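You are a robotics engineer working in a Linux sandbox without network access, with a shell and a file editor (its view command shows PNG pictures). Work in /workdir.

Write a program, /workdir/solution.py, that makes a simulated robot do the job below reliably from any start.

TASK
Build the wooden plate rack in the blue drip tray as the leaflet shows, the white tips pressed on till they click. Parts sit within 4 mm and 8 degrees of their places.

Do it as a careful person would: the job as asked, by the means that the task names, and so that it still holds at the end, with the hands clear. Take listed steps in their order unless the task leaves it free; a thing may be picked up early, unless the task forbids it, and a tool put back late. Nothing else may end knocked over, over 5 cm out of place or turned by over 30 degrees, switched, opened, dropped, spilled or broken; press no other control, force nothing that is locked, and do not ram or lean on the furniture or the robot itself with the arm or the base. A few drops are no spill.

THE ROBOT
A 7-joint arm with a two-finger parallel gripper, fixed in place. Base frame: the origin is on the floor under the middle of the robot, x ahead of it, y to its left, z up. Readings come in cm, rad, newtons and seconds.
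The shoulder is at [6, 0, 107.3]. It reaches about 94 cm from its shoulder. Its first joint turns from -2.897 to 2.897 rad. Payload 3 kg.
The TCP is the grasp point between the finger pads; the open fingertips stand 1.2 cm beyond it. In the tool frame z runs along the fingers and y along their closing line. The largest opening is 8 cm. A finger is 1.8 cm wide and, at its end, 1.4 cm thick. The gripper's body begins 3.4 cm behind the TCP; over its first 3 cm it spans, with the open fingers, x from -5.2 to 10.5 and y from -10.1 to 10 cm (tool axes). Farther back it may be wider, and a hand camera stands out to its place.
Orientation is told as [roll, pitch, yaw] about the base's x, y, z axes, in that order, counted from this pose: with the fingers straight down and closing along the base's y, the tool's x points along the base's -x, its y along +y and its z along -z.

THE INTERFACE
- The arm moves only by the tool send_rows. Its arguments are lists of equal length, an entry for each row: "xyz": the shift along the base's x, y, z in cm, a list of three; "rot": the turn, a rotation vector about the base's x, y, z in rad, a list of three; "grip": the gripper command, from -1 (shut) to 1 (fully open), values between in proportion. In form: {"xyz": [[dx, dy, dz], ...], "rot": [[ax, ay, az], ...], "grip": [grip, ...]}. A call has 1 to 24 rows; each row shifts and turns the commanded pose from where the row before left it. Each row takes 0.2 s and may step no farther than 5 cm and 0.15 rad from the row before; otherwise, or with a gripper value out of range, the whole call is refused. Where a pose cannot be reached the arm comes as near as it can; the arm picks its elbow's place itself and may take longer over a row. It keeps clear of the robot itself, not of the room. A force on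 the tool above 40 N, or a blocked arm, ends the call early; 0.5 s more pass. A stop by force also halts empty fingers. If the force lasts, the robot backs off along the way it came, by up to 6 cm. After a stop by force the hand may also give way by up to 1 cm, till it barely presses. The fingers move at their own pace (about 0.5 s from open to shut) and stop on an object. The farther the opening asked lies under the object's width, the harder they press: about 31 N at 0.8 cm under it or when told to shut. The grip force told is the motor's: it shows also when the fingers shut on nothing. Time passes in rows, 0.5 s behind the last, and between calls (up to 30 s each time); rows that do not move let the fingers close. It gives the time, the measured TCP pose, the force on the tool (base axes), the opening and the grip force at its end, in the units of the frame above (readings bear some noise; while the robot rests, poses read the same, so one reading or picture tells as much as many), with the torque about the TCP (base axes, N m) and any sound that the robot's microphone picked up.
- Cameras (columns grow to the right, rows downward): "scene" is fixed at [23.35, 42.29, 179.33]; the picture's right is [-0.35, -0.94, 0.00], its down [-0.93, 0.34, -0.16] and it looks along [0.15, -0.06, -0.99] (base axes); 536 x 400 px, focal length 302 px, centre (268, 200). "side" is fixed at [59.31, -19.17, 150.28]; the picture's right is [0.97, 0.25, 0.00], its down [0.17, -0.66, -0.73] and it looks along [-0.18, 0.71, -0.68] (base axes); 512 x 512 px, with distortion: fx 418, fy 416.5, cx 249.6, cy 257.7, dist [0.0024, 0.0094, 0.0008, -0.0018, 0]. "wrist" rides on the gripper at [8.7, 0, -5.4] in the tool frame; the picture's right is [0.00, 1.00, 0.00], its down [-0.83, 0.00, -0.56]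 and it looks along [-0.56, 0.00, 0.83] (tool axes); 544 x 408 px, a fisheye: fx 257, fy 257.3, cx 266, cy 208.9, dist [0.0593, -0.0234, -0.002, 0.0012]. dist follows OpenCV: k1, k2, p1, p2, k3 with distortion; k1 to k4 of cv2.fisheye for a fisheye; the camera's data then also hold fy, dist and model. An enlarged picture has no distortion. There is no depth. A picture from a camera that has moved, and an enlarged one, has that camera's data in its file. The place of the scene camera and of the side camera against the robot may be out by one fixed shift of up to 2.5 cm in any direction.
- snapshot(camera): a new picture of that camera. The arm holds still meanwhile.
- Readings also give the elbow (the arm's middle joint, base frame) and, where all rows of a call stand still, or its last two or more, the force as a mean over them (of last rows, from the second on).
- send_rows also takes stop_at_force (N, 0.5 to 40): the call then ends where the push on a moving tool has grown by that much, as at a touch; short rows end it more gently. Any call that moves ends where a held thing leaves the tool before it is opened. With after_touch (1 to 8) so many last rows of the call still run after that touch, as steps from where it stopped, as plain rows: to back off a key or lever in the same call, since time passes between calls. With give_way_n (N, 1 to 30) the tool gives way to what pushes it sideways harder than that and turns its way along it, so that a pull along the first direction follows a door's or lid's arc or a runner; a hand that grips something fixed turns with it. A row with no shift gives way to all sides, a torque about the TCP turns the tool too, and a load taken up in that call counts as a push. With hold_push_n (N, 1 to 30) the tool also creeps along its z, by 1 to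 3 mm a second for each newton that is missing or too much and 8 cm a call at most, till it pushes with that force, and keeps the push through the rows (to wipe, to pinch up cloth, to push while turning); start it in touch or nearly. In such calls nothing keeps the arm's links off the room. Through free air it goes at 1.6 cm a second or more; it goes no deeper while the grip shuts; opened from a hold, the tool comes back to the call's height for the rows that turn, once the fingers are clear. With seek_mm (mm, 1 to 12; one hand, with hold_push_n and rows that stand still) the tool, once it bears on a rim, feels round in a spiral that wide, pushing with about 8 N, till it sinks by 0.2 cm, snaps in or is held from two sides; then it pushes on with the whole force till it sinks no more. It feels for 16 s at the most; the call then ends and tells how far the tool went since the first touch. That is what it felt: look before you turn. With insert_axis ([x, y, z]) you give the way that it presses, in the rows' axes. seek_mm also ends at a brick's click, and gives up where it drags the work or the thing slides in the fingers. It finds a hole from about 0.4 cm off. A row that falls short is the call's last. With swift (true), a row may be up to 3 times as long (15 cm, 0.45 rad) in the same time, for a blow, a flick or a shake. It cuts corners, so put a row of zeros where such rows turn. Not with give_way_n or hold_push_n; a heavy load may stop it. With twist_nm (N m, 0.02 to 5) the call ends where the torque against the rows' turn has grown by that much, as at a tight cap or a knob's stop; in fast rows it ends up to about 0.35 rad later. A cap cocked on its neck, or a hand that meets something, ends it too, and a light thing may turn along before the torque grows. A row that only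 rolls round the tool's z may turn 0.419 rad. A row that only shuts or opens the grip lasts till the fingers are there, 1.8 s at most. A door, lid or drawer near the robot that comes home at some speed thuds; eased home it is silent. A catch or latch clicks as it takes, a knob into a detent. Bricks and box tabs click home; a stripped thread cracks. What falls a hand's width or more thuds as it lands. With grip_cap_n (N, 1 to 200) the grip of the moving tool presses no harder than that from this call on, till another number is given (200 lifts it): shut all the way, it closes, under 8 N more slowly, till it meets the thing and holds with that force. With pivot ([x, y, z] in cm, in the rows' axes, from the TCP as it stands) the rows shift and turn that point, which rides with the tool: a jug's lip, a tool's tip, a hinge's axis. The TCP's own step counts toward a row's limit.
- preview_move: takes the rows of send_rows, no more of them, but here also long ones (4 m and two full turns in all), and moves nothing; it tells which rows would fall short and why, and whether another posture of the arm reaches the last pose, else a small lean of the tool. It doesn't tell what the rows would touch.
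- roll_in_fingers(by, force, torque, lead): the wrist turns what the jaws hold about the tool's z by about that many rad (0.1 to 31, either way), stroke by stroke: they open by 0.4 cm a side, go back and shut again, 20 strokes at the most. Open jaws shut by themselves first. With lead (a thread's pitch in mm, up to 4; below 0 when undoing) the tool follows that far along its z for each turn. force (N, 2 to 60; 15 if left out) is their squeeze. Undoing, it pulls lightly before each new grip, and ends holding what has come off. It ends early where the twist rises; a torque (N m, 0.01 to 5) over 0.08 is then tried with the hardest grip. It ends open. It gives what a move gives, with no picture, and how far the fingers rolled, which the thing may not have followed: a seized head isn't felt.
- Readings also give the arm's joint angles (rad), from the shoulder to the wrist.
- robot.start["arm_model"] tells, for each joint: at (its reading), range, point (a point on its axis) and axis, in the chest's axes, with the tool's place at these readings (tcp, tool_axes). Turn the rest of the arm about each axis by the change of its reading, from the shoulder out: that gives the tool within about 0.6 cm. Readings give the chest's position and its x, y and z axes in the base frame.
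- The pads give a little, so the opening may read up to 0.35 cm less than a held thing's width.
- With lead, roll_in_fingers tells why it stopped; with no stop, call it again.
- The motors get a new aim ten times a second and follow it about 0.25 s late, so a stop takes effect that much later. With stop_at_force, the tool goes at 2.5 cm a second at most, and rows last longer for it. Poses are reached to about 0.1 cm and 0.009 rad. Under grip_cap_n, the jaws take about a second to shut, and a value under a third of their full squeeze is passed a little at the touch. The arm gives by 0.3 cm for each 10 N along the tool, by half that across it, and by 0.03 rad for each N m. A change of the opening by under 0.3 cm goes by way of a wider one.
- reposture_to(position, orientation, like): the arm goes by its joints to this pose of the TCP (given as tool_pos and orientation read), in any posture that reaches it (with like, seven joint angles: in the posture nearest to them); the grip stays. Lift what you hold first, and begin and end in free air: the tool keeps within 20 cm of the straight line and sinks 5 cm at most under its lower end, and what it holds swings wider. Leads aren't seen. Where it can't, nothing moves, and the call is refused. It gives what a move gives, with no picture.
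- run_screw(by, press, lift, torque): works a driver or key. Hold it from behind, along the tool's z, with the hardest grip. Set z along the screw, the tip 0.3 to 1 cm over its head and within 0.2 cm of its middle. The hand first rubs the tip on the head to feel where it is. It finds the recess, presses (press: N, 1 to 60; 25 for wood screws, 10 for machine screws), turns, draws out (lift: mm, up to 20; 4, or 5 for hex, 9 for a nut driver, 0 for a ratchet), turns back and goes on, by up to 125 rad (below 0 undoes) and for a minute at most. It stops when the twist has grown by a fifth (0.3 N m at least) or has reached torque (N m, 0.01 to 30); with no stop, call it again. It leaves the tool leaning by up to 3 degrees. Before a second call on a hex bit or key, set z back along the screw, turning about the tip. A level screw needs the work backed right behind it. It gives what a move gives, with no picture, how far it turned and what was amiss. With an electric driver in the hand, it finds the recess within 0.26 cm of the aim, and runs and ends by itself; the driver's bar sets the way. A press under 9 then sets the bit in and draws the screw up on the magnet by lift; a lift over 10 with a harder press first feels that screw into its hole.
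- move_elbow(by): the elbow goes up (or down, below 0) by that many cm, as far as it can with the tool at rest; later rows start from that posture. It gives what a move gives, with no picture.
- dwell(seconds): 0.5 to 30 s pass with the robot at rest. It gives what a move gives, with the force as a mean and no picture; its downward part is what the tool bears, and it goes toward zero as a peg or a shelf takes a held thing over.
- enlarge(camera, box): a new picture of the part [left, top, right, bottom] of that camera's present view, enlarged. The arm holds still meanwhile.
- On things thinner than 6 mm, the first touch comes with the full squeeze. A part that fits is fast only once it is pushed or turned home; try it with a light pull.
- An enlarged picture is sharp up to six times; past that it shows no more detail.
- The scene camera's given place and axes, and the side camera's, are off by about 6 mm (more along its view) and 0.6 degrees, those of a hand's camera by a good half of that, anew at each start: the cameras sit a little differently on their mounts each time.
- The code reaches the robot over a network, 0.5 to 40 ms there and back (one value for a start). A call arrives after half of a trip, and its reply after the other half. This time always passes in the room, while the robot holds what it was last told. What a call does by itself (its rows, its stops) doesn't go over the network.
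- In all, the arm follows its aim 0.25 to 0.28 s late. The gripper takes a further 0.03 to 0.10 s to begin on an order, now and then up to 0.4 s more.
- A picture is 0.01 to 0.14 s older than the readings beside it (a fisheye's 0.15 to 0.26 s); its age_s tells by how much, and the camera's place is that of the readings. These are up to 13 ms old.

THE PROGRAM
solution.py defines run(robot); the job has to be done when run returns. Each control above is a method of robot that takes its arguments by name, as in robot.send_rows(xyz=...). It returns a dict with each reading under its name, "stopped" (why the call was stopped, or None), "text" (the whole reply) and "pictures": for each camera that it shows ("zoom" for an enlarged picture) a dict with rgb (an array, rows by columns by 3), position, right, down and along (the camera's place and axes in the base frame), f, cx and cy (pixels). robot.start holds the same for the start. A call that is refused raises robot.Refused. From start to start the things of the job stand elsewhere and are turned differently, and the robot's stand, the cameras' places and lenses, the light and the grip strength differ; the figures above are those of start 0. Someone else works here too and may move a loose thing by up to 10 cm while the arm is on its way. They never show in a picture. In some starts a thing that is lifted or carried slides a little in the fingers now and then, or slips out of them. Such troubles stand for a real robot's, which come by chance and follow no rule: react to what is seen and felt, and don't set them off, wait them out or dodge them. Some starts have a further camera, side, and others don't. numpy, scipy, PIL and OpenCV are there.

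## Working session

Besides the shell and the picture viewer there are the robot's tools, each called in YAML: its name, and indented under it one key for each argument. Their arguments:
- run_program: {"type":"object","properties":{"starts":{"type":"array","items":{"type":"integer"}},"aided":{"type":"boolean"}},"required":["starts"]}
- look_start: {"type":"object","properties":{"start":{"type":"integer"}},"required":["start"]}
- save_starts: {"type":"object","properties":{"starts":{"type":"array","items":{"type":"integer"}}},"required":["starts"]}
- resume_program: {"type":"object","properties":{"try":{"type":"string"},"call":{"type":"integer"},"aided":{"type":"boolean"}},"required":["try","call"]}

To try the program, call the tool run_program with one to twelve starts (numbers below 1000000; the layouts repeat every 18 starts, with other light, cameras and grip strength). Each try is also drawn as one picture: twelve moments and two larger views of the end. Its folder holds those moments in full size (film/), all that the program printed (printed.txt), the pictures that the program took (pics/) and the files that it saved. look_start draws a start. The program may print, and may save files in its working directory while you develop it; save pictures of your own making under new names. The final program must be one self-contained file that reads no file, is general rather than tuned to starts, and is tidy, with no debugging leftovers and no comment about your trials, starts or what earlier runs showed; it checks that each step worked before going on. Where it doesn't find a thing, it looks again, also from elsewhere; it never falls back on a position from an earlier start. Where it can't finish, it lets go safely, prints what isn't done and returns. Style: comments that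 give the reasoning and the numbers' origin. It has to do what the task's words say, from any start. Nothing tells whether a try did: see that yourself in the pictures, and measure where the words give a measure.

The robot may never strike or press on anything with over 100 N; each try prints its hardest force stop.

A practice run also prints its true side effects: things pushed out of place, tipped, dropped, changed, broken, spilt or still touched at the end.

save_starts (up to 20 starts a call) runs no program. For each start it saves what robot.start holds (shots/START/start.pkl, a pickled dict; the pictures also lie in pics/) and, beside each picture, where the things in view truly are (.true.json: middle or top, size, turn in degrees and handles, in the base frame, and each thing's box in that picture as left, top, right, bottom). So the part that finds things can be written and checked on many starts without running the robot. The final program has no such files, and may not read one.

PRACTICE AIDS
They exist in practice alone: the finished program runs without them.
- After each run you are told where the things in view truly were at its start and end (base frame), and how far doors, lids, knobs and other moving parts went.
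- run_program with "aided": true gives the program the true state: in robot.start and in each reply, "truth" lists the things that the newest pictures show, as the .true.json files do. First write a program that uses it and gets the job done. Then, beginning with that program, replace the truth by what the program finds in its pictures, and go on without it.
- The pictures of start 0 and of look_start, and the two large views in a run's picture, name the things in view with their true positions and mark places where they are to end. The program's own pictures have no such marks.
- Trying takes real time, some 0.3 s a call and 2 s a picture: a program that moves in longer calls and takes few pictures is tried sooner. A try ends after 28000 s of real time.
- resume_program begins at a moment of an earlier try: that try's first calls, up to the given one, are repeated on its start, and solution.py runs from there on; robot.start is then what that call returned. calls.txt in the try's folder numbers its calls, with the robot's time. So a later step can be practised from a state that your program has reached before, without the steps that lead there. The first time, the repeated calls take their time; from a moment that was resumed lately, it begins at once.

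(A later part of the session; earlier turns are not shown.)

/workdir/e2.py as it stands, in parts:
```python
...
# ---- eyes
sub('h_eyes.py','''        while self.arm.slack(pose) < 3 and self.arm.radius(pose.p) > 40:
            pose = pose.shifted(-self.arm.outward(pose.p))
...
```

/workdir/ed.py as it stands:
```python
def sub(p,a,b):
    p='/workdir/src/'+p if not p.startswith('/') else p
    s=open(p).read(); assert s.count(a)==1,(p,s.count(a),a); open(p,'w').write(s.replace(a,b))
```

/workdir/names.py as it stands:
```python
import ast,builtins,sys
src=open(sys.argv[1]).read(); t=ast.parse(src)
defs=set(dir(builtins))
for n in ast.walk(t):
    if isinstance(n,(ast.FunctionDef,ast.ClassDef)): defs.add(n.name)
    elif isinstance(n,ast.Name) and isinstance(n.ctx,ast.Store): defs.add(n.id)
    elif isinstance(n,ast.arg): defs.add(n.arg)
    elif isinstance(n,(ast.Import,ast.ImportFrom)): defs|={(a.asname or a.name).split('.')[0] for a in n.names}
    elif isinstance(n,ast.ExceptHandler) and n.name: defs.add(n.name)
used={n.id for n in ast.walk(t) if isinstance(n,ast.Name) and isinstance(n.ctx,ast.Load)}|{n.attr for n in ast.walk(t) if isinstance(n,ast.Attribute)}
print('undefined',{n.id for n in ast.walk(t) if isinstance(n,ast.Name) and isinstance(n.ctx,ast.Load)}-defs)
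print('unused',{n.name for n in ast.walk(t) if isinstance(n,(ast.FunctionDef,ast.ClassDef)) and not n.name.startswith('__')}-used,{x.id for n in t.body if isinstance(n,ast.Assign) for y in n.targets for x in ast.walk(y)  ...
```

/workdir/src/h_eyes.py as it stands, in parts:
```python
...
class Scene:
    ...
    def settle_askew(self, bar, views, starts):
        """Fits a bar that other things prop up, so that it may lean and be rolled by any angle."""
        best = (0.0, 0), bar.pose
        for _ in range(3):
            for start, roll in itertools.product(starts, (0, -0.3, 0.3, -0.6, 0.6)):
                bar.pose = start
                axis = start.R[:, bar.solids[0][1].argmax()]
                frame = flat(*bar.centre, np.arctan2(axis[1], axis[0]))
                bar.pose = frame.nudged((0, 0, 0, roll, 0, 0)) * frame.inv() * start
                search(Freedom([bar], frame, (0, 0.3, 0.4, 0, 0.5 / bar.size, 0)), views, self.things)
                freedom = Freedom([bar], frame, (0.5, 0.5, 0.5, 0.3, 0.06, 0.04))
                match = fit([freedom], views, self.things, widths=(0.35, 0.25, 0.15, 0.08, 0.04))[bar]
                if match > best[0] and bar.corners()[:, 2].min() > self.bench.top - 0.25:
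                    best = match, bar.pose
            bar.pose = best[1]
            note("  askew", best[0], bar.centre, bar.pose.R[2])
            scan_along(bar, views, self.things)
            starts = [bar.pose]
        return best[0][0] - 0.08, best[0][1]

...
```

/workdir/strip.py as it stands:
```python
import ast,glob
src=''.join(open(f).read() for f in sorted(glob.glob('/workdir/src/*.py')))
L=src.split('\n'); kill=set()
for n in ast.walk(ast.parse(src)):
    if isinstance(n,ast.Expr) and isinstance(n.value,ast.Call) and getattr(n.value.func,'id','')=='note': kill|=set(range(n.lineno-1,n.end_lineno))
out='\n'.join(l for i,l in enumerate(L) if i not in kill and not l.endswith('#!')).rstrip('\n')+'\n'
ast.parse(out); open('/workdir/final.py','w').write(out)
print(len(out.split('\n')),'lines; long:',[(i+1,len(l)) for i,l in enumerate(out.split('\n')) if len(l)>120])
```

```bash
cd /workdir && cat src/i_hands.py
```

```text
# ---------------------------------------------------------------------------------------------
# Picking and placing

class Place:
    """Where a part is to go: at a spot on its hosts, or in the base frame if it has none.

    A host is a thing, or another place and so the part in that. depth is how far the part sinks in.
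    """

    def __init__(self, name, kind, under, spot, depth=0.0, quarters=0):
        self.name, self.kind, self.under, self.spot, self.depth = name, kind, under, spot, depth
        self.rest = rolled(kind, quarters) if quarters else Pose()
        self.part = None

    @property
    def hosts(self):
        return [host.part if isinstance(host, Place) else host for host in self.under]

    def pose(self):
        if len(self.hosts) == 2:  # a rail goes from pin to pin
            left, right = (host.pose(self.spot) for host in self.hosts)
            return flat(*(left + right) / 2, np.arctan2(*(right - left)[1::-1]))
        return (self.hosts[0].pose if self.hosts else Pose()) * flat(*self.spot) * self.rest


def least_turn(a, b):
    """The least turn that takes the direction a to b."""
    axis = np.cross(a, b)
    return rot(unit(axis) * np.arctan2(np.linalg.norm(axis), a @ b))


GIVE = 0.03  # cm along the tool for each N, from the data sheet
JAWS = box(-0.9, 0.9, -4, 4, -3.4, 1.2)  # the room between the fingers, into which a held part has to reach


class Hands:
    """Takes parts and puts them down, by sight and by touch."""

    def __init__(self, robot):
        self.robot = robot
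        self.arm = Arm(robot)
        self.scene = Scene(robot, self.arm)
        self.reserve = 0.25  # the room that a plan keeps for a grip that comes out a little off
        self.has_missed = False  # whether the held part has missed a place, which may have moved it in the fingers

    def site(self, part, pose, things=None, reserve=None):
        reserve = self.reserve if reserve is None else reserve
        return Site(self.arm, self.scene.bench, things or self.scene.things, part, pose, reserve)

    def plan(self, part, *poses, limit=np.inf):
        """choose_grip for a part that is to be held at all these poses."""
        return choose_grip(part.kind, [(self.site(part, pose), pose) for pose in poses], limit)

    # ----- moving

    def hang(self, hand):
        """How far the hand, or what it holds, reaches under the TCP."""
        arm = self.arm
        points = corners_of(sum(hand_solids(arm.opening), []))
        swing = 0.0
        if arm.held:
            points = np.vstack([points, arm.seat(corners_of(arm.held.solids))])
            if arm.held.kind in BARS:  # held off its middle, it may dip at one end
                swing = np.clip(4 * (np.hypot(*arm.seat.inv().p[:2]) - 1), 0, 10)
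        return swing - (points @ hand.R[2]).min()

    def above(self, hand):
        """The pose over this one at which the hand and its load pass over all things."""
        tops = [t.corners()[:, 2].max() for t in self.scene.things if t.kind != "leaflet" and t is not self.arm.held]
        top = max(tops + [self.scene.bench.top + STAND_FLOOR + PEG_H])
        return hand.raised(max(top + self.hang(hand) + 2.5 - hand.p[2], 0))

    def travel(self, goal):
        """Goes up, across and to rest over the goal."""
        start = self.above(self.arm.pose)
        self.scene.fly(self.above(goal), start if start.p[2] > self.arm.pose.p[2] + 0.5 else None)

    def feel_down(self, goal, force, fine):
        """Goes to the goal and gives up at a touch; over the last `fine` cm at 1 cm a second."""
        arm = self.arm
        if fine and arm.pose.p[2] - goal.p[2] > fine + 0.3:
            if not arm.move(goal.raised(fine), step=0.5, stop_at_force=force):
                return False
        return arm.move(goal, step=0.2 if fine else 0.5, rest=1 if fine else 3, stop_at_force=force)

    def lower(self, goal, fine=0.0):
        """Goes down to the goal through what should be free air. False if it isn't."""
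        # The jolt of starting can pass for a touch; a real one comes again at the same height.
        height = np.inf
        while not self.feel_down(goal, 5, fine):
            note("touch", goal.local(self.arm.pose.p), self.arm.reply["contact_force"])
            if self.arm.pose.p[2] > height - 0.3:
                return False
            height = self.arm.pose.p[2]
        return True

    # ----- picking

    def sight(self, part, view):
        """Measures a part that is to be picked. False if it isn't where it was."""
        scene = self.scene
        if part.home and part.home.kind in ("stand", "tray"):
            scene.measure(part.home, [view])
        if part.kind in BARS:
            scan_along(part, [view], scene.things)
        if part.kind in RODS and not part.quarters:
            share, count = scene.measure_rod(part, [view])
        else:
            share, count = scene.measure(part, [view], 0.1 if part.home else 0.2)
        note("sight", part.kind, share, count)
        return matches(part, share, count)

    def reach_for(self, part, goal):
        """Brings the open hand over the part, for a grip that also serves at goal()."""
        arm, scene = self.arm, self.scene
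        for _ in range(5):
            _, grip, hand, opening = self.plan(part, part.pose, goal())
            if grip is None:
                raise Cramped(f"there is no way to take the {part.kind}")
            before, arm.opening = part.pose, opening
            self.travel(hand)
            view = scene.snapshot()
            scene.refresh(view)
            seen, moved = self.sight(part, view), part.gone_from(before) > 1.5
            if seen and not moved:
                hand = part.pose * before.inv() * hand
                if np.isfinite(self.site(part, part.pose, reserve=0).judge(hand, grip, part.pose)[0]):
                    return grip, hand
            elif not moved:
                self.look_for(part)
        if part.kind in RODS:
            raise Lost(part, "is not in its hole")
        raise Trouble(f"the {part.kind} does not stay in sight")

    def approach(self, part, goal):
        """Brings the fingers to the part. Returns the grip and the hand's pose for it."""
        arm = self.arm
        grip, hand = self.reach_for(part, goal)
        note("pick", part.kind, grip.pose.p, hand_angles(hand), arm.opening, arm.slack(hand), arm.twist(hand))
        near = hand.raised(part.corners()[:, 2].max() + 2.4 - hand.p[2])
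        if not (arm.move(Pose((*near.p[:2], arm.pose.p[2]), near.R)) and self.lower(near)):
            raise Trouble(f"the hand touched something over the {part.kind}")
        # A last look from close by, since a loose thing may be moved at any time.
        before = part.pose
        if not self.sight(part, self.scene.snapshot()) or part.gone_from(before) > 0.8:
            raise Trouble(f"the {part.kind} is no longer where it was")
        note("near", before.local(part.pose.p), rotvec(before.R.T @ part.pose.R)[2])
        near, hand = (part.pose * before.inv() * pose for pose in (near, hand))
        # Round a lying rod, the fingertips may just touch the bench.
        if not (arm.trim(near, 0.08) and (self.lower(hand, 0.6) or arm.pose.p[2] < hand.p[2] + 0.15)):
            raise Trouble(f"the hand touched something on its way to the {part.kind}")
        return grip, hand

    def pick(self, part, goal):
        arm = self.arm
        grip, hand = self.approach(part, goal)
        opening = arm.opening
        arm.grip(0.0)
        note("grip", arm.width, arm.reply["grasp_force"], arm.reply["contact_force"], hand.local(arm.pose.p))
        if abs(arm.width - grip.width + 0.1) > 0.35:
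            arm.grip(opening)
            raise Trouble(f"the fingers did not close on the {part.kind}")
        part.pose = min(alike(part.kind, part.pose), key=lambda pose: np.abs((pose * grip.pose).R - hand.R).sum())
        if grip.span > grip.width:  # the fingers have squared it up
            square = np.cross(hand.R[:, 1], part.pose.R[:, 1])
            turn = least_turn(part.pose.R[:, 2], unit(square * (square @ part.pose.R[:, 2])))
            part.pose = Pose(part.centre, turn) * Pose(-part.centre) * part.pose
        # The fingers have centred the part between them.
        seat = arm.pose.inv() * part.pose
        seat.p[1] = hand.local(part.pose.p)[1]
        part.settle_on(None)
        arm.hold(part, seat)
        self.has_missed = False

    def look_for(self, part):
        """Looks round for a part, or for what it stands in, that is not where it was."""
        scene, root = self.scene, part
        if part.quarters:
            raise Lost(part, "is not where it lay")
        while root.home:
            root = root.home
        self.travel(self.arm.pose)
        views = []
        for twist in (0.0, 1.2, -1.2):
            views.append(scene.view_from(scene.station(root.pose.p, 34, 0.2, twist)))
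            if scene.follow(root, views):
                note("followed", root.kind, root.pose.p)
                return
        if root.kind in ("tray", "stand"):
            raise Trouble(f"the {root.kind} is not to be seen")
        raise Lost(root, "is not where it was")

    def look_round(self, point, thing=None):
        """Views of a point on the bench from three sides; enlarged, if they are to show one thing."""
        scene, views = self.scene, []
        self.travel(self.arm.pose)
        for twist in (-1.5, 0.0, 1.5):
            scene.fly(scene.station(np.append(point[:2], scene.bench.top), 32, 0.35, twist))
            views.append(scene.enlarge(np.vstack([thing.corners() + 2, thing.corners() - 2])) if thing
                         else scene.snapshot())
        return views

    def recover(self, part):
        """Looks for a lost part: where it was last known, then all over the bench. True if it is found."""
        scene = self.scene
        self.arm.opening = 8.0  # wide open, the fingers hide the least
        for point in (part.centre, *scene.tray.pose([(0, -4, 0), (-28, -4, 0), (28, -4, 0)])):
            views = self.look_round(point)
            scene.refresh(views[1])  # the fall may have shifted something else
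            if scene.seek(part, views, point) and scene.seek(part, self.look_round(part.centre, part), part.centre):
                if part.kind == "rail" and part.quarters % 2:
                    self.tell_flanks(part)
                note("recovered", part.kind, part.quarters, part.centre, part.pose.R[2])
                scene.lost.remove(part)
                scene.things.append(part)
                return True
        part.settle_on(None)
        print(f"The lost {part.kind} is not to be seen.")
        return False

    def tell_flanks(self, rail):
        """Finds out which way the holes of a rail on its side face. They show only from low down."""
        scene, middle = self.scene, rail.centre
        ways = rail.pose, Pose(middle, rot(UP * np.pi)) * Pose(-middle) * rail.pose
        near, far = sorted(ways, key=lambda pose: pose.R[:, 2] @ self.arm.outward(middle))
        twist = wrap(np.arctan2(*-near.R[1::-1, 2]) - self.arm.bearing(middle))
        view = scene.view_from(scene.station(middle, 26, 0.0, twist))
        shades = view.sample(view.project(near([(x, 0, RAIL_H) for x in np.linspace(-9, 9, 9)]))[None])[0, :, 0]
        note("flank", shades[1::2].mean() - shades[::2].mean())
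        # From here, the holes are 0.5 darker than the wood between them; its figure gives under 0.05.
        rail.pose = near if shades[1::2].mean() - shades[::2].mean() > 0.15 else far

    def stroke(self, part, poses):
        """Presses the shut fingertips on a part with some 5 N, goes through the poses and finds the part anew."""
        arm, start = self.arm, poses[0]
        arm.opening = 0.0
        self.travel(start)
        if not (self.lower(start.raised(0.6)) and arm.trim(start.raised(0.6))):
            raise Trouble("the hand touched something over a fallen part")
        self.feel_down(start.raised(-0.5), 2.5, 9)
        sink = arm.pose.p[2] - start.p[2] - 5 * GIVE
        note("stroke", sink)
        arm.move(start.raised(sink), rest=1)
        arm.move(*[pose.raised(sink) for pose in poses[1:]], step=0.4, rest=1, stop_at_force=20)
        self.scene.lose(part)
        if not self.recover(part):
            raise Trouble(f"the {part.kind} has gone out of sight")

    def straighten(self, rod, views):
        """Stands a rod of the rack upright if the views show that it leans in its hole. True if it did lean."""
        arm, scene, top = self.arm, self.scene, rod.family()[-1]
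        scene.measure(rod.home, views)
        holes = rod.home.pose(HOLES[rod.home.kind])
        rod.move_to(Pose(min(holes, key=lambda hole: np.linalg.norm(hole - rod.pose.p)), rod.pose.R))
        upright, goal = rod.pose, top.pose
        leans = matches(rod, *scene.measure_lean(rod, views)) and top.gone_from(goal) > 0.35
        note("leans", leans, top.gone_from(goal))
        try:
            if leans:
                _, hand = self.approach(top, lambda: top.pose)
                opening = arm.opening
                arm.grip(0.0)
                arm.move(goal * top.pose.inv() * hand, step=0.2, rest=2, stop_at_force=10)
                arm.slacken()
                arm.grip(opening)
        finally:
            rod.pose, top.pose = upright, goal
        return leans

    # ----- placing

    def check_seat(self, views):
        """Measures how the held part sits in the fingers: as gripped, slid down, or also turned.

        True if one of these matches the pictures.
        """
        arm, part = self.arm, self.arm.held
        tool, results = views[-1].tool, []
        level = Pose(tool.p, tool.R @ rot((0, hand_angles(tool)[1], 0)).T)  # its z points down

        def try_way(slide, turn, spread, penalty):
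            part.pose = tool * Pose(R=rot((0, turn, 0))) * arm.seat.shifted(-slide * tool.R[2])
            if not results or distance_to(tool.local(part.points()), JAWS) < 0.1:
                share, count = locate(Freedom([part], level, spread), views, self.scene.things)
                # A way that puts an end out of sight escapes a test, and so counts for less.
                share *= min(count / max(results[0][2], 1), 1) ** 0.25 if results else 1
                results.append((share - penalty * (0.3 if self.has_missed else 1), tool.inv() * part.pose, count))

        # One camera hardly tells depth, so a freer fit has to match clearly better to be believed.
        try_way(0, 0, (0.08, 0.03, 0.08, 0.005, 0.01, 0.01), 0.0)
        try_way(0, 0, (0.5, 0.03, 0.7, 0.005, 0.12, 0.01), 0.12)
        if part.kind == "foot" and arm.width < 1:  # held by a pin, it can also turn about that
            try_way(0, 0, (0.1, 0.03, 0.5, 0.005, 0.04, 0.12), 0.09)
        slides = 0.35 * np.arange(-4 * (part.kind in RODS), 10)  # a rim can push a rod up
        for slide in slides[slides != 0]:
            try_way(slide, 0, (0.08, 0.03, 0.15, 0.005, 0.01, 0.01), 0.06)
        # A rod that is rightly fitted mostly matches by over 0.8. One that has met a rim may have turned far.
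        if part.kind in RODS and (self.has_missed or max(result[0] for result in results) < 0.8):
            for slide, turn in itertools.product(slides, np.linspace(-0.6, 0.6, 9)):
                try_way(slide, turn, (0.15, 0.03, 0.12, 0.005, 0.04, 0.01), 0.11)
        if part.kind in RODS and abs(arm.seat.R[2, 2]) < 0.7:  # held across the pads' corners, it swings easily
            level.p = (tool * arm.seat)(UP * arm.seat.inv().p[2])
            try_way(0, 0, (0.05, 0.03, 0.05, 0.005, 0.14, 0.01), 0.03)
        share, seat, _ = max(results, key=lambda result: result[0])
        note("seat", part.kind, [(r[0], r[1].p - arm.seat.p, rotvec(r[1].R @ arm.seat.R.T)[1]) for r in (results[0], (share, seat))], _, len(results))
        arm.hold(part, seat if share > MATCH else arm.seat)
        return share > MATCH

    def present_grip(self):
        grip = Grip((0, 0, 0), 0, 0, self.arm.width + 0.1)
        grip.pose = self.arm.seat.inv()
        return grip

    def hand_for(self, pose):
        """The best pose of the hand that puts the held part there, and the opening to let go with."""
        part = self.arm.held
        _, hand, opening = self.site(part, pose, reserve=0).best(self.present_grip(), pose)
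        if hand is None:
            raise Trouble(f"the {part.kind} cannot be put down as it is held")
        return hand, opening

    def aim(self, pose):
        """The pose of the hand nearest to the present one that puts the held part there."""
        arm, part = self.arm, self.arm.held
        now = arm.pose * arm.seat
        if part.kind in ROUND and not quarters_of(part.kind, pose):
            pose = Pose(pose.p, least_turn(now.R[:, 2], pose.R[:, 2]) @ now.R)
        else:
            pose = max(alike(part.kind, pose), key=lambda p: (p.R * now.R).sum())
        return pose * arm.seat.inv()

    def measure_hosts(self, place, views):
        """True if all that the part is to go into shows where it was."""
        old = [host.pose for host in place.hosts]  #!
        shares = [self.scene.measure_well(host, views) for host in place.hosts]
        note("host", [(h.kind, s, o.local(h.pose.p), rotvec(o.R.T @ h.pose.R)) for h, s, o in zip(place.hosts, shares, old)])
        return all(share >= MATCH or count < 12 for share, count in shares)

    def carry_to(self, place):
        """Brings the held part over its place, as that lies now. Returns the opening to let go with."""
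        scene = self.scene
        for _ in range(4):
            before = place.pose()
            hand, opening = self.hand_for(before)
            self.travel(hand)
            view = scene.snapshot()
            scene.refresh(view)
            if np.linalg.norm(place.pose().p - before.p) > 1.0:
                continue
            if place.hosts and place.hosts[0].home:  # each push shifts the light tray a little
                scene.measure(scene.tray, [view])
            if self.measure_hosts(place, [view]):
                return opening
            self.look_for(place.hosts[0])
        raise Trouble(f"the place of the {place.name} does not stay in sight")

    def hover(self, over):
        """Brings the held part to rest at this pose of the hand. After a touch it backs off and returns False."""
        arm = self.arm
        if arm.pose.p[2] > over.p[2]:
            clear = arm.move(Pose((*over.p[:2], arm.pose.p[2]), over.R)) and self.lower(over)
        else:
            clear = arm.move(arm.pose.raised(over.p[2] - arm.pose.p[2]), over, step=1.0, rest=3)
        if not clear:
            arm.move(arm.pose.raised(2.0), step=1.0, rest=3)
        return clear

    def line_up(self, place):
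        """Measures part and place close together. Returns the hand's pose with the part seated."""
        arm, scene, part = self.arm, self.scene, self.arm.held
        for _ in range(3):
            # From 2 cm over the mouth, the camera sees past the part's lower end into it.
            seat, clear = arm.seat, self.hover(self.aim(place.pose()).raised(place.depth + 2.0))
            around = place.pose()([(x, y, 0) for x in (-2.5, 2.5) for y in (-2.5, 2.5)])
            pads = arm.pose((0, 0, -2.2 * (part.kind in RODS)))  # a rod's upper end shows between them
            shown = np.vstack([part.corners(), around, pads])
            views = [scene.snapshot() if part.kind in BARS else scene.enlarge(shown)]
            if not self.check_seat(views) and place.depth:
                raise Trouble(f"the {part.kind} does not sit in the fingers as it should")
            if part.gone_from(arm.pose * seat) < 0.9:  # after a longer slide it hides the mouth, or has touched
                break
        if not clear:
            raise Trouble(f"the {part.kind} touched something over its place")
        if not self.measure_hosts(place, views):
            raise Trouble(f"the place of the {place.name} is not where it was")
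        return self.aim(place.pose())

    def push(self, hand, force):
        """Lowers the part till it bears with this force. Returns how far it stays over its seat."""
        arm = self.arm
        self.feel_down(hand.raised(-0.7 - 2 * GIVE * force), force, 9)
        note("down", force, arm.pose.p - hand.p, arm.reply["contact_force"], rotvec(arm.pose.R @ hand.R.T))
        return arm.pose.p[2] - hand.p[2]

    def feel_round(self, radius):
        """Bears on the rim with some 7 N and goes round a small circle, so that the part drops in."""
        middle = self.arm.pose.raised(-7 * GIVE)
        circle = [middle.shifted(radius * np.array([np.cos(a), np.sin(a), 0])) for a in np.arange(11) * np.pi / 5]
        self.arm.move(*circle, middle, rest=1)

    def insert(self, hand, place, radius):
        """Sets the part into its place. True if it is home."""
        arm = self.arm
        mouth = hand.raised(place.depth + 0.4)
        arm.move(mouth.raised(1.2))
        if self.lower(mouth):
            arm.trim(mouth, 0.06)
        note("mouth", mouth.local(arm.pose.p), rotvec(arm.pose.R @ mouth.R.T), arm.reply["contact_force"])
        if not place.depth:
            return abs(self.push(hand, 4)) < 0.6
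        # A foot that misses its channel stands 0.4 high on a rib; the others stay higher still.
        home = 0.25 if place.kind == "foot" else 0.45
        arm.sounds = ""
        short = self.push(hand, 10)
        if short > home:
            self.feel_round(radius)
            short = self.push(hand, 14)
        if place.kind == "tip":
            for force in (16, 24, 34):
                if "snap" not in arm.sounds and short > -0.9:
                    short = self.push(hand, force)
            return "snap" in arm.sounds
        return -0.8 < short < home  # deeper than that, it has gone past its place

    def put(self, place):
        """Puts the held part at the place and lets go."""
        arm, part = self.arm, self.arm.held
        opening = self.carry_to(place)
        for radius in (0.12, 0.2, 0.3):
            if self.insert(self.line_up(place), place, radius):
                break
            self.has_missed = True
        else:
            raise Trouble(f"the {place.name} did not go in")
        pose = self.aim(place.pose()) * arm.seat
        if arm.reply["contact_force"][2] > 5:
            arm.move(arm.pose.raised(GIVE * arm.reply["contact_force"][2]))
        arm.hold(None)
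        if part.kind == "tip":
            arm.slacken()
        arm.grip(opening)
        part.pose = pose
        part.settle_on(place.hosts[0] if place.hosts else None)
        self.travel(arm.pose)
```

```bash
cd /workdir && cat src/j_job.py
```

```text
# ---------------------------------------------------------------------------------------------
# The job

TRIES = 6


def lay_out(tray):
    """The places of all parts, in the leaflet's order."""
    sides = ("left", "right")
    feet = [Place(f"{side} foot", "foot", [tray], (x, 0, TRAY_FLOOR), TRAY_WALL - TRAY_FLOOR)
            for side, x in zip(sides, (-FOOT_X, FOOT_X))]
    rails = [Place(f"{row} rail", "rail", feet, (0, y, FOOT_H), PIN_H)
             for row, y in (("front", FRONT_PIN_Y), ("back", BACK_PIN_Y))]
    dowels = [Place(f"dowel {k + 1} of the {rail.name}", "dowel", [rail], hole, RAIL_HOLE)
              for rail in rails[::-1] for k, hole in enumerate(HOLES["rail"])]
    pegs = [Place(f"{side} peg", "peg", [foot], HOLES["foot"][0], FOOT_HOLE) for side, foot in zip(sides, feet)]
    tips = [Place(f"{side} tip", "tip", [peg], SHOULDER, SPIGOT_H) for side, peg in zip(sides, pegs)]
    cup = Place("cup", "cup", [tray], (0, RING_Y, TRAY_FLOOR), RING_TOP - TRAY_FLOOR)
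    return feet + rails + dowels + pegs + tips + [cup]


class Job(Hands):
    def __init__(self, robot):
        super().__init__(robot)
        self.places = []

    @property
    def drawn(self):
        """How far the hand has moved the tray from where it stood."""
        return (self.scene.tray.pose.p - self.scene.tray_home) * (1, 1, 0)

    @property
    def way_back(self):
        """The shift that takes the tray back to 2.5 cm from there, where its front holes are still in easy reach."""
        return (2.5 * unit(self.drawn) - self.drawn) * (np.linalg.norm(self.drawn) > 3.6)

    # ----- making room

    def spots(self, part, taken):
        """Places at which a part can be set aside, the handiest first. Cells in `taken` stay free."""
        scene, bench = self.scene, self.scene.bench
        if part.kind in RODS:
            for stand, hole in scene.free_holes("stand"):
                if not bench.read(taken, stand.pose(hole)):
                    yield Place(part.kind, part.kind, [stand], hole, STAND_H - STAND_FLOOR)
        elif part.kind == "cup" or not part.quarters:
            yield from self.bench_spots(part, 0, taken)
        if part.quarters:
            yield from self.bench_spots(part, part.quarters, taken)

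    def bench_spots(self, part, quarters, taken):
        """The spots on the bench for a part that is to lie turned by these quarters."""
        scene, bench = self.scene, self.scene.bench
        gaps = bench.gaps(taken | bench.covered([t for t in scene.things if t is not part and t.kind != "leaflet"]))
        half = np.abs(rolled(part.kind, quarters).R @ part.solids[0][1])
        radius = half[:2].min()
        spine = np.linspace(-1, 1, 13)[:, None] * (*(half[:2] - 0.6 * radius) * (half[:2] > radius), 0)
        radius += 1.0 * bool(quarters)  # for a foot's pins, and to roll in
        grid = bench.chart.points(0)[::4, ::4].reshape(-1, 3)
        distance = np.linalg.norm(grid - part.pose.p, axis=1)
        # Standing a part up takes a low, tilted hand.
        room, reach = (7.0, 64) if part.kind in ROLLERS and part.quarters else (2.6, 72)
        stretch = np.maximum(np.linalg.norm((grid - self.arm.shoulder)[:, :2], axis=1) - reach, 0)
        step = 7.5 if part.kind in BARS else 60 if quarters else 360
        yaws, costs = np.radians(np.arange(0, 180 if part.kind == "rail" else 360, step)) + scene.tray.pose.yaw, []
        for yaw in yaws:
            points = grid[:, None] + spine @ rot(UP * yaw).T
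            edge, gap = (bench.read(m, points).min(1) - radius for m in (bench.room, gaps))
            cost = 0.1 * distance + 0.4 * stretch + np.maximum(room - gap, 0) + np.maximum(2.0 - edge, 0)
            costs.append(np.where((edge > 0.8) & (gap > 0.8), cost, np.inf))
        costs = np.array(costs)
        for _ in range(60):
            turn, cell = np.unravel_index(costs.argmin(), costs.shape)
            if not np.isfinite(costs[turn, cell]):
                return
            yield Place(part.kind, part.kind, [], (*grid[cell], yaws[turn]), quarters=quarters)
            similar = np.abs(wrap(yaws - yaws[turn])) < 0.35, np.linalg.norm(grid - grid[cell], axis=1) < 5
            costs[np.ix_(*similar)] = np.inf

    def onward(self, part, pose, goal):
        """The cost of going on from a spot: to the goal, or first to standing the part up."""
        if not quarters_of(part.kind, pose):
            return self.plan(part, pose, goal or pose)[0]
        if part.kind in BARS:
            return self.plan_roll(part, pose)[0]
        # A rod or the cup is stood up by taking it with the hand tilted one way and tilting that the other way.
        site = self.site(part, pose)
        steep = [grip for grip in grips(part.kind, 1) if is_fair(grip.pose) and grip.pose.p[2] > 0.7 * DOWEL_H]
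        return 15 + min(grip.cost + site.best(grip, pose)[0] for grip in steep)

    def find_spot(self, part, goal, taken):
        """A spot that the part can be brought to, and from there on to the goal."""
        found = []
        for spot in self.spots(part, self.scene.bench.covered([]) if taken is None else taken):
            pose = spot.pose()
            if part is self.arm.held:
                cost = self.site(part, pose, reserve=0.1).best(self.present_grip(), pose)[0]
            else:
                cost = self.plan(part, part.pose, pose)[0]
            if np.isfinite(cost):
                cost += self.onward(part, pose, goal)
            if np.isfinite(cost):
                found.append((cost + 0.5 * len(found), spot))
                if len(found) == 4:
                    break
        if not found:
            raise Cramped(f"there is no room to set the {part.kind} aside")
        note("spot", part.kind, [f[0] for f in found])
        return min(found, key=lambda f: f[0])[1]

    def set_aside(self, part, goal=None, taken=None):
        spot = self.find_spot(part, goal, taken)
        if part is not self.arm.held:
            self.pick(part, spot.pose)
        self.put(spot)

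    def free_up(self, part):
        """Sets aside the neighbour that keeps the hand from the part, or else drags the part clear."""
        scene = self.scene
        movable = [t for t in scene.all(*BARS, *RODS, "tip", "cup") if t is not part and not self.is_built_in(t)]
        for other in sorted(movable, key=lambda t: np.linalg.norm(t.pose.p - part.pose.p))[:4]:
            site = self.site(part, part.pose, [t for t in scene.things if t is not other])
            if choose_grip(part.kind, [(site, part.pose)])[1] and self.plan(other, other.pose)[1]:
                with contextlib.suppress(Cramped):  # there is no spot for a rod while both stands are full
                    return self.set_aside(other, taken=scene.bench.gaps(scene.bench.covered([part])) < 7)
        hands = self.plan_drag(part)
        if not hands:
            self.look_for(part)  # the next try is to start from a fresh look
            raise Cramped(f"there is no way to take the {part.kind}")
        self.stroke(part, hands)

    def plan_drag(self, part):
        """The poses of the hand that drag a low part, under the fingertips, to where it can be taken; or None."""
        if part.pose.R[2, 2] > 0.95 and part.kind != "rail":
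            return None
        bench, solid, start = self.scene.bench, part.solids[0], part.pose
        site, best, axis = self.site(part, start), (np.inf, None), start.R[:, solid[1].argmax()]
        beside = site.points[site.points[:, 2] > part.corners()[:, 2].min() + 0.15]
        gap = min(distance_to(start.local(beside), solid), 0.3) - 0.05
        top, bearing = part.centre + UP * (np.abs(start.R[2]) @ solid[1]), np.arctan2(axis[1], axis[0])
        end = start
        if part.kind in BARS:  # off its prop it falls flat, a foot on its side
            yaw, quarters = (bearing - np.pi / 2, 1) if part.kind == "foot" else (bearing, part.quarters)
            end = flat(*top[:2], bench.top, yaw) * rolled(part.kind, quarters)
        # The fingertips lie across a round part and so keep it from rolling; a bar takes them any way round.
        turns = np.arange(16) * np.pi / 8
        kinds = ((0, -4, 4, -7, 7), turns, TILTS) if part.kind in BARS else ((0,), turns[::8], TILTS[:9])
        presses = [Grip(top + by * axis, bearing + turn, tilt, 0.0, abs(by), top[2])
                   for by, turn, tilt in itertools.product(*kinds)]
        costs = np.array([press.cost + site.judge(press.pose, SHUT, start)[0] for press in presses])
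        presses = [presses[k] for k in costs.argsort()[:20]]
        for far, turn in itertools.product((2.0, 3.5, 5.0, 8.0, 11.0), turns[::2]):
            way = np.outer(np.linspace(0, far, 9), rot(UP * (bearing + turn))[:, 0])
            if (far > best[0] or min(distance_to(start.shifted(by).local(beside), solid) for by in way) < gap
                    or bench.read(bench.room, part.points() + way[-1]).min() < 0.8):
                continue
            costs = [press.cost + max(site.judge(press.pose.shifted(by), SHUT, start.shifted(by))[0] for by in way[::4])
                     for press in presses]
            hand = presses[np.argmin(costs)].pose
            cost = far + min(costs)
            cost += self.plan(part, end.shifted(way[-1]))[0] if cost < best[0] else 0
            if cost < best[0]:
                best = cost, [hand, hand.shifted(way[-1])]
        note("drag", part.kind, best[0], best[1] and (best[1][1].p - best[1][0].p, hand_angles(best[1][0])))
        return best[1]

    def plan_roll(self, part, pose):
        """The cheapest (cost, poses of the hand) to tip a bar that lies at this pose a quarter turn toward upright.

        The tilted fingertips press on its leading top edge and follow that edge's arc. Part way
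        round, the bar's lower edge skids back, and it lies on its next face about 1.3 cm further on.
        """
        bench, (middle, half, _) = self.scene.bench, part.solids[0]
        axis, best, lean = pose.R[:, half.argmax()], (np.inf, None), 0.25
        height = 2 * np.abs(pose.R[2]) @ half
        lies_flat = abs(axis[2]) < 0.04 and np.abs(pose.R[2]).max() > 0.97
        if not lies_flat or abs(pose(middle)[2] - height / 2 - bench.top) > 0.25:
            return best
        gaps = bench.gaps(bench.covered([t for t in self.scene.things if t is not part and t.kind != "leaflet"]))
        site, body = self.site(part, pose), pose(surface(part.kind)[surface(part.kind)[:, 2] <= 2 * half[2]])
        for way in (unit(np.cross(axis, UP)), unit(np.cross(UP, axis))):
            landing = body + 1.6 * way
            is_free = bench.read(gaps, landing).min() > 0 and bench.read(bench.room, landing).min() >= 0.6
            if way @ pose.R[:, 2] > 0.5 or not is_free:
                continue
            for by, side in itertools.product((-2.6, 3.6) if part.kind == "foot" else (0, -4, 4), (1, -1)):
                pivot = pose(middle) + by * axis + way * (np.abs(way @ pose.R) @ half) - UP * height / 2
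                R = hand_pose(pivot, np.arctan2(*(side * way)[1::-1]), side * lean).R
                onward = np.cross(UP, way)  # the bar turns about this
                # At first the edge touches the tips' flat 0.35 from its rear; then that rear touches the bar's top.
                hands = [Pose(pivot + rot(onward * a) @ UP * height - rot(onward * max(a, lean)) @ way * 0.35
                              + rot(onward * lean) @ (0.9 * way + 1.2 * UP), R) for a in np.linspace(0, 1.05, 22)]
                cost = 0.2 * abs(by) + max(site.judge(hand, SHUT, pose)[0] for hand in hands[::10])
                if cost < best[0]:
                    best = cost, hands
        return best

    def sweep(self, shift):
        """The cells that the tray passes over on a shift, and the loose things that are in its way."""
        tray, bench = self.scene.tray, self.scene.bench
        swept = bench.covered([Thing("tray", tray.pose.shifted(k * shift)) for k in np.linspace(0, 1, 6)])
        gaps, before = bench.gaps(swept), bench.gaps(bench.covered([tray]))

        def in_way(thing):
            now, then = (bench.read(grid, thing.points()) for grid in (before, gaps))
            # A finger has to fit between the tray and a loose rail. What gets no nearer is not in the way.
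            wanted = min(2.0 if thing.kind == "rail" else 0.6, now.min() - 0.3)
            return then.min() < wanted or (now[then == 0] > 0.4).any()

        return swept, [t for t in self.scene.all(*LOOSE) if t.home is None and in_way(t)]

    def plan_shift(self, needs):
        """The shift of the tray that makes the needs, each (kind, pose), easiest to reach; or None."""
        scene, tray = self.scene, self.scene.tray
        fixed = [t for t in scene.things if t.kind in ("tray", "leaflet", "stand") or t.home]
        start, best = tray.pose, (np.inf, None)
        for y, x in itertools.product(-np.arange(12.0), (0, -2, 2, -4, 4)):
            shift = start.R @ (x, y, 0)
            # Sliding is a step that can fail, so it has to save about 0.3 rad of tilt at each need.
            # Drawn sideways by its ring, the tray tends to swing round behind it.
            cost = (3 + 0.3 * abs(y) + 0.8 * abs(x)) * bool(x or y)
            if cost >= best[0]:
                continue
            swept, in_way = self.sweep(shift)
            if shift.any() and ((scene.bench.room[swept] == 0).mean() > 0.01 or any(t.kind == "stand" for t in in_way)):
                continue
            cost += 4 * len(in_way)
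            tray.move_to(start.shifted(shift))
            for kind, pose in needs:
                pose = pose.shifted(shift)
                cost += choose_grip(kind, [(self.site(Thing(kind, pose), pose, fixed), pose)])[0]
            tray.move_to(start)
            if cost < best[0]:
                best = cost, shift
        note("shift", best)
        return best[1]

    def clear_way(self, shift):
        """Sets aside what the tray would meet on this shift."""
        swept, in_way = self.sweep(shift)
        taken = self.scene.bench.gaps(swept) < 1.3
        for thing in in_way:
            if not any(thing not in self.sweep(shift)[1] or self.prepare(thing, None, taken) for _ in range(5)):
                raise Cramped(f"the {thing.kind} stays in the tray's way")

    def slide_tray(self, shift):
        """Clears the way and slides the tray over the bench, with the fingertips inside its ring.

        Squeezed from outside, the round ring could shoot out of the fingers.
        """
        arm, scene, tray = self.arm, self.scene, self.scene.tray
        self.clear_way(shift)
        before = tray.pose
        _, start = self.approach(scene.ring, lambda: scene.ring.pose.shifted(shift))
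        if np.linalg.norm(tray.pose.p - before.p) > 1.0:
            raise Trouble("the tray is no longer where it was")
        play = 0.6 * unit(shift)  # of the fingers in the ring
        # The pull bends the hand up or down by some 0.3 cm, so its height is set anew at each 1.2 cm.
        for share in np.linspace(0, 1, int(np.linalg.norm(shift) / 1.2) + 3)[1:]:
            went = arm.move(start.shifted(share * (shift + play)), step=0.3, stop_at_force=20)
            note("  slide", arm.pose.p - start.p, arm.reply["contact_force"])
            # The laden tray slides with under 10 N, so 20 N means that it has met something.
            if not went or np.linalg.norm(arm.reply["contact_force"]) > 20:
                break
        note("slid", arm.pose.p - start.p, shift, arm.reply["contact_force"])
        arm.move(arm.pose.shifted(-play), rest=1)
        slid = (arm.pose.p - start.p) * (1, 1, 0)
        tray.move_to(tray.pose.shifted(slid))
        self.travel(arm.pose)
        view = scene.snapshot()
        # The ring is about where the hand left it, but the tray may have turned about it.
        old = tray.pose  #!
        locate(Freedom([tray, *tray.riders], scene.ring.pose, (0.4, 0.4, 0, 0, 0, 0.06)), [view], scene.things)
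        if not matches(tray, *scene.measure(tray, [view])):
            home = scene.tray_home  # it stays, since nobody else has moved the tray
            self.look_for(tray)
            scene.tray_home = home
        scene.refresh(view)
        note("tray after", old.local(tray.pose.p), tray.pose.yaw - old.yaw)
        if np.linalg.norm(slid - shift) > 1.0:
            raise Trouble("the tray did not slide all the way")

    def make_room(self, place):
        """Draws the tray nearer if the place, or a dowel's in a rail, is hard to reach."""
        pose = place.pose()
        needs = [(place.kind, pose)]
        if place.kind == "rail":
            needs += [("dowel", pose * flat(*hole)) for hole in HOLES["rail"][::4]]
        shift = self.plan_shift(needs)
        if shift is not None and shift.any():
            self.slide_tray(shift)

    def return_tray(self):
        if self.way_back.any():
            self.slide_tray(self.way_back)

    def fetch_early(self):
        """Sets a tip or the cup nearer now, if the finished rack would keep the arm from it."""
        scene, bench = self.scene, self.scene.bench
        tray = Thing("tray", scene.tray.pose.shifted(self.way_back))
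        later = [tray] + scene.all("leaflet", "stand")
        for place in lay_out(tray)[:-1]:
            place.part = Thing(place.kind, place.pose())
            later.append(place.part)
        for part in scene.all("tip", "cup"):
            if not choose_grip(part.kind, [(self.site(part, part.pose, later), part.pose)])[1]:
                with contextlib.suppress(Cramped):
                    self.set_aside(part, taken=bench.gaps(bench.covered([tray, scene.tray])) < 3)

    # ----- one part

    def is_built_in(self, part):
        return any(part is place.part for place in self.places)

    def choose(self, place):
        """The free part that is easiest to bring to the place, and whether one grip will do."""
        free = [t for t in self.scene.all(place.kind) if not self.is_built_in(t)]
        if not free:
            raise Trouble(f"no {place.kind} is left in sight")
        # What has fallen goes first if it can be taken, since it may lie in the way.
        free = [t for t in free if t.quarters and self.plan(t, t.pose)[1]] or free
        goal, tray = place.pose(), self.scene.tray.pose.p
        # Of two rails, the one next to the tray goes first: that frees the way for the tray.
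        costs = [self.plan(t, t.pose, goal)[0] + (1.0 if t.kind == "rail" else 0.05) * np.linalg.norm(
            np.cross(t.pose.p - tray, t.pose.R[:, 0]) if t.kind == "rail" else t.pose.p - goal.p) for t in free]
        if np.isfinite(min(costs)):
            return free[np.argmin(costs)], True
        return min(free, key=lambda t: self.plan(t, t.pose)[0]), False

    def prepare(self, part, goal, taken=None):
        """One step toward a state in which a single grip takes the part to the goal. True if it is set aside."""
        hands = part.kind in BARS and part.quarters and self.plan_roll(part, part.pose)[1]
        if hands:
            self.stroke(part, hands)
        elif self.plan(part, part.pose)[1]:
            self.set_aside(part, goal, taken)
            return True
        else:
            self.free_up(part)
        return False

    def bring(self, place):
        arm = self.arm
        if arm.held:  # after a failed try, a fresh grip gives a known seat
            self.set_aside(arm.held, place.pose() if arm.held.kind == place.kind else None)
            if place.kind == "tip":  # and the try may have left the peg leaning
                self.is_in_place(place.hosts[0], [])
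        for part in list(self.scene.lost):  # also one that is not needed yet: it may lie in the way
            self.recover(part)
        goal = place.pose()
        if not np.isfinite(self.plan(Thing(place.kind, goal), goal)[0]):
            self.make_room(place)
        elif place.name == "back rail":
            with contextlib.suppress(Cramped):  # here the shift only makes things easier
                self.make_room(place)
        for _ in range(8):
            part, at_once = self.choose(place)
            if at_once:
                break
            self.prepare(part, place.pose())
        self.pick(part, place.pose)
        self.put(place)
        if not self.is_in_place(part, [self.scene.snapshot()]):
            raise Lost(part, f"does not show as the {place.name}")
        place.part = part

    def shows_in_place(self, part, views):
        put = part.pose
        if part.kind == "foot" and not part.riders:
            scan_along(part, views, self.scene.things)
        share, count = self.scene.measure_well(part, views)
        note("after", part.kind, share, count, put.local(part.pose.p), rotvec(put.R.T @ part.pose.R)[2])
        # A picture may err by 0.3 cm, and a bar has as much play at its ends.
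        there = matches(part, share, count) and part.gone_from(put) < (0.7 if part.kind in BARS else 0.45)
        if part.kind in ROUND or not there:  # a hole tells a place better than a picture does
            part.move_to(put)
        return there

    def is_in_place(self, part, views):
        """True if the part shows where it was put: in these views, or else in close-ups from three sides."""
        if self.shows_in_place(part, views):
            return True
        rod = part.home if part.kind == "tip" else part
        for _ in range(3):
            views = self.look_round(part.pose.p, rod)
            self.scene.measure(self.scene.tray, views, 0.3)
            if not (rod.kind in RODS and self.straighten(rod, views)):
                return self.shows_in_place(part, views)
        return True  # it has shown in its hole each time, and that lets it lean by no more than 5 degrees

    def attempt(self, step, *arguments):
        """Does a step; after trouble it goes clear and tries again."""
        self.reserve = 0.25
        for tried in range(TRIES):
            try:
                if tried and self.scene.bench:
                    self.travel(self.arm.pose)
                return step(*arguments)
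            except (Trouble, self.robot.Refused) as trouble:
                print(f"Trouble: {trouble}.")
                note("TROUBLE", trouble)
                if isinstance(trouble, Lost):
                    self.scene.lose(trouble.part)
                elif isinstance(trouble, Cramped):
                    self.reserve *= 0.4
        raise GivenUp

    # ----- the leaflet's steps

    def build(self):
        self.attempt(self.scene.survey)
        self.places = lay_out(self.scene.tray)
        for place in self.places:
            note("=====", place.name, self.arm.reply["clock"])
            self.attempt(self.bring, place)
            with contextlib.suppress(GivenUp):  # the building can go on without these
                if place.name.startswith("dowel 5"):
                    self.attempt(self.return_tray)
                if place.name in ("back rail", "dowel 5 of the front rail"):
                    self.attempt(self.fetch_early)

    def let_go(self):
        """Puts down what the hand still holds: at a free spot if it can, else on what is under it."""
        arm = self.arm
        with contextlib.suppress(GivenUp):
            self.attempt(lambda: arm.held and self.set_aside(arm.held))
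        if arm.held:
            self.lower(arm.pose.raised(self.scene.bench.top + self.hang(arm.pose) - arm.pose.p[2]))
            arm.hold(None)
            arm.grip(arm.width + 1)

    def inspect(self):
        """Looks at the rack from three sides. Returns the names of the parts that are not in it."""
        views = self.look_round(self.scene.tray.pose.p)
        self.scene.measure(self.scene.tray, views)
        return [place.name for place in self.places if not (place.part and self.is_in_place(place.part, views))]

    def work(self):
        """Builds as much as it can and ends with the hand empty and high. Returns what is not done."""
        with contextlib.suppress(GivenUp):
            self.build()
        if not self.places:
            return ["the whole rack"]
        for step in (self.let_go, self.return_tray):
            with contextlib.suppress(GivenUp):
                self.attempt(step)
        missing = ["the tray's return"] * int(np.linalg.norm(self.drawn) > 5)
        try:
            return self.attempt(self.inspect) + missing
        except GivenUp:
            return [place.name for place in self.places if not place.part] + missing + ["the last check"]


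def run(robot):
    missing = Job(robot).work()
    print("Not done: " + ", ".join(missing) + "." if missing else "The rack is built.")
```

```bash
cd /workdir && cat src/g_plan.py
```

```text
# ---------------------------------------------------------------------------------------------
# Choosing grips

WIDTHS = {"foot": 2.0, "rail": 2.2, "dowel": 1.0, "peg": 1.0, "tip": 1.6, "cup": 5.6,
          "ring": 0.4}  # the fingers go inside the ring, which takes them up to 2.2 apart
# Leaning the hand outward lengthens the reach by about 2 cm for each 0.1 rad.
TILTS = (0.0, 0.12, -0.12, 0.25, -0.25, 0.38, -0.38, 0.5, -0.5, 0.62, -0.62, 0.75)


class Grip:
    """The tool's pose in a part's frame, the width that it closes on, and how much it is disliked."""

    def __init__(self, point, yaw, tilt, width, cost=0.0, floor=None, span=None):
        self.pose = hand_pose(point, yaw, tilt)
        if floor is not None:  # the fingertips' lowest corner stays at this height
            self.pose.p[2] = floor + 1.2 * np.cos(tilt) + 0.9 * abs(np.sin(tilt))
        self.width, self.cost = width, cost + 4 * abs(tilt) + 0.5 * (tilt != 0)
        self.span = span or width  # what the open fingers have to straddle


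SHUT = Grip((0, 0, 0), 0, 0, 0.0)  # for pressing with the fingertips


def off_centre(by):
    """The cost of holding a bar off its centre of mass, where it may swing in the fingers."""
    return 12.0 + abs(by) if by else 0.0


def lying_grips(kind, quarters):
    """The ways to hold a part that has rolled over: from above and across it."""
    rest = rolled(kind, quarters)
    half = np.abs(rest.R @ SOLIDS[kind][0][1])
    along = half[:2].argmax()
    if kind in ROLLERS:
        # Their weight is nothing to the pads, so the very end will do if no more is free.
        # The fingertips pass 0.36 under a rod's axis; the cup is met at its axis, and leaves room to tilt more.
        end = half[along]
        floor, tilts = (0.13, TILTS + (0.69,)) if kind in RODS else (None, TILTS + (0.69, 0.87))
        offsets = [(0, 1)] + [(s * by, cost) for s in (-1, 1) for by, cost in ((end - 1.2, 0), (end / 2, 1), (end, 12))]
    else:
        floor, tilts = 0.35, TILTS
        offsets = [(by, off_centre(by)) for by in ((0, 2, -2, 4, -4) if kind == "rail" else (-1.8, 2.8, -3.6, 4.8))]
    axis, width = np.eye(3)[along], 2 * half[1 - along]
    found = [Grip(axis * by + UP * half[2], along * np.pi / 2 + turn, tilt, width, cost, floor)
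             for by, cost in offsets for turn in (0, np.pi) for tilt in tilts]
    if kind in RODS:
        # The closing fingers square a rod up, so one that lies across the reach can be taken askew.
        found += [Grip((0, 0, 0), np.pi / 2 + turn + skew, tilt, 1.0, 8 + 8 * abs(skew), floor,
                       span=1.0 / np.cos(skew) + 2.1 * abs(np.tan(skew)))
                  for skew in (-0.9, -0.45, 0.45, 0.9) for turn in (0, np.pi) for tilt in TILTS if abs(tilt) < 0.4]
    for grip in found:
        grip.pose = rest.inv() * grip.pose
    return found


@functools.lru_cache(None)
def grips(kind, quarters):
    """All ways to hold a kind of part, the best first."""
    if kind == "foot" and quarters == 2:  # it could not be set down again, on its pins
        return []
    if quarters:
        return sorted(lying_grips(kind, quarters), key=lambda grip: grip.cost)
    found, width = [], WIDTHS[kind]
    for tilt in TILTS:
        if kind == "foot":
            # The fingertips must stay over the tray's wall, which stands 1.2 over its floor.
            found += [Grip((0, y, 0), yaw, tilt, width, off_centre(y), floor=1.42)
                      for y in (0, -2, 2, -4, 4, -6) for yaw in (np.pi / 2, -np.pi / 2)]
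            # The middle pin is over the foot's centre of mass and can be held from any side.
            # The back pin is the last resort for a foot that is otherwise out of reach.
            # Closed along the foot, the pads keep that pin from tipping by their shape.
            found += [Grip((0, y, 0), yaw, tilt, 0.8, cost, floor=FOOT_H + 0.2)
                      for yaw in np.radians(np.arange(0, 360, 15))
                      for y, cost in ((FRONT_PIN_Y, 2.0), (BACK_PIN_Y, 26 + 8 * abs(np.sin(yaw))))]
        elif kind == "rail":
            found += [Grip((x, 0, 0), 0, tilt, width, off_centre(x), floor=0.35) for x in (0, 2, -2, 4, -4, 6, -6)]
        elif kind == "tip":
            found.append(Grip((0, 0, 0), 0, tilt, width, floor=0.2))
        elif kind == "ring":
            found.append(Grip((0, 0, 0), 0, tilt, width, 10 * abs(tilt), floor=TRAY_FLOOR + 0.18))
        else:
            height = {"dowel": DOWEL_H - 1.4, "peg": PEG_H - SPIGOT_H - 1.0, "cup": CUP_H - 1.1}[kind]
            found.append(Grip((0, 0, height), 0, tilt, width))
    return sorted(found, key=lambda grip: grip.cost)


def end_for_end(pose, length):
    return pose * Pose(UP * length, rot((0, np.pi, 0)))


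def alike(kind, pose):
    """The poses in which a part is just the same as in this one."""
    if kind in ROLLERS and quarters_of(kind, pose):  # the same side stays up; a dowel's ends are alike
        return [pose] + [end_for_end(pose, DOWEL_H)] * (kind == "dowel")
    turns = 24 if kind in ROUND else 2 if kind == "rail" else 1
    return [pose * flat(0, 0, 0, 2 * np.pi * k / turns) for k in range(turns)]


def is_fair(hand):
    """True if the hand tilts by 0.93 rad at most and its closing line is about level.

    Beyond that the wrist nears its joints' ends, and the forearm comes low.
    """
    return hand.R[2, 2] < -0.6 and abs(hand.R[2, 1]) < 0.35


class Site:
    """What is in the hand's way round one place."""

    def __init__(self, arm, bench, things, part, pose, reserve):
        self.arm, self.bench, self.part, self.reserve = arm, bench, part, reserve
        # The ring takes the tray along, and all that stands in it.
        along, change = part.home.family() if part.kind == "ring" else [], pose * part.pose.inv()
        points = np.vstack([change(t.points()) if t in along else t.points() for t in things if t is not part])
        apart = np.linalg.norm((points - pose.p)[:, :2], axis=1)
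        self.points = points[apart < 14 + 1.5 * part.size + 0.8 * (points[:, 2] - bench.top)]
        self.tall = points[(apart < 32) & (np.abs(points[:, 2] - bench.top - 10) < 6)]  # these can meet the forearm

    def judge(self, hand, grip, part_pose):
        """The cost of this pose of the hand (inf if it won't do), and the opening to use there.

        All things stand on the bench, so a hand that is clear here is also clear straight above.
        """
        if not is_fair(hand):
            return np.inf, None
        high = Pose((*hand.p[:2], self.bench.top + 26), hand.R)
        slack = min(self.arm.slack(hand), self.arm.slack(high) + 0.5)
        if slack < 0.4 + 2 * self.reserve or not self.arm.wrist_allows(hand, 0.1 + self.reserve / 2):
            return np.inf, None
        local = hand.local(self.points)
        own = hand.local(part_pose(surface(self.part.kind)))
        body = hand_solids(0)[1]
        free = min(min(distance_to(local, s), distance_to(own, s) + 0.2) for s in body)
        corners = hand(corners_of(body))
        free = min(free, corners[:, 2].min() - self.bench.top - 0.6, self.arm.forearm_gap(hand, self.tall))
        if free < 0.15 + self.reserve:
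            return np.inf, None
        cost = 1.5 * max(1.6 - free, 0) + 0.6 * max(3.0 - slack, 0) + 0.15 * abs(self.arm.twist(hand))
        low = corners[corners[:, 2] < self.bench.top + 3]
        cost += 3 * (self.bench.read(self.bench.room, low) == 0).any()  # a cloth may lie there
        local = local[(np.abs(local[:, 0]) < 2.0) & (np.abs(local[:, 1]) < 8)]
        best = np.inf, None
        for play in (0.9, 0.6, 0.4, 0.25):
            opening = min(grip.span + 2 * play, 8.0)
            # The fingers sweep all the way from this opening to the part.
            fingers = hand_solids(opening)[0] + hand_solids(grip.width)[0]
            gap = min(play, min(distance_to(local, s) for s in fingers))
            if gap >= self.reserve - 0.15:
                best = min(best, (cost + 3 * max(0.6 - gap, 0) + 0.3 * (0.9 - play), opening))
        return best

    def best(self, grip, pose):
        """The cheapest (cost, hand, opening) for this grip on the part at this pose."""
        found = np.inf, None, None
        for same in alike(self.part.kind, pose):
            cost, opening = self.judge(same * grip.pose, grip, same)
            if cost < found[0]:
                found = cost, same * grip.pose, opening
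        return found


def choose_grip(kind, stops, limit=np.inf):
    """The cheapest grip that serves at all stops, each a (site, pose of the part).

    Returns its cost, the grip, and the hand and the opening at the first stop.
    """
    best = limit, None, None, None
    for grip in grips(kind, quarters_of(kind, stops[0][1])):
        cost, first = grip.cost, None
        for site, pose in stops:
            if cost < best[0]:
                extra, *hand_and_opening = site.best(grip, pose)
                cost, first = cost + extra, first or hand_and_opening
        if cost < best[0]:
            best = cost, grip, *first
    return best
```

```bash
cd /workdir && cat > e_.py <<'EOF'
from ed import sub
sub("h_eyes.py", """        best = (0.0, 0), bar.pose
        for _ in range(3):""", """        best = (0.0, 0), bar.pose
        for _ in range(2):""")
EOF
python3 e_.py; python3 strip.py && python3 names.py final.py; cp final.py solution.py; mkdir -p old/src10 && cp src/*.py old/src10/; python3 -c "import solution"; grep -n "note(\|#!" solution.py | head; wc -l solution.py
```

```text
2501 lines; long: []
undefined set()
unused set() set()
2500 solution.py
```

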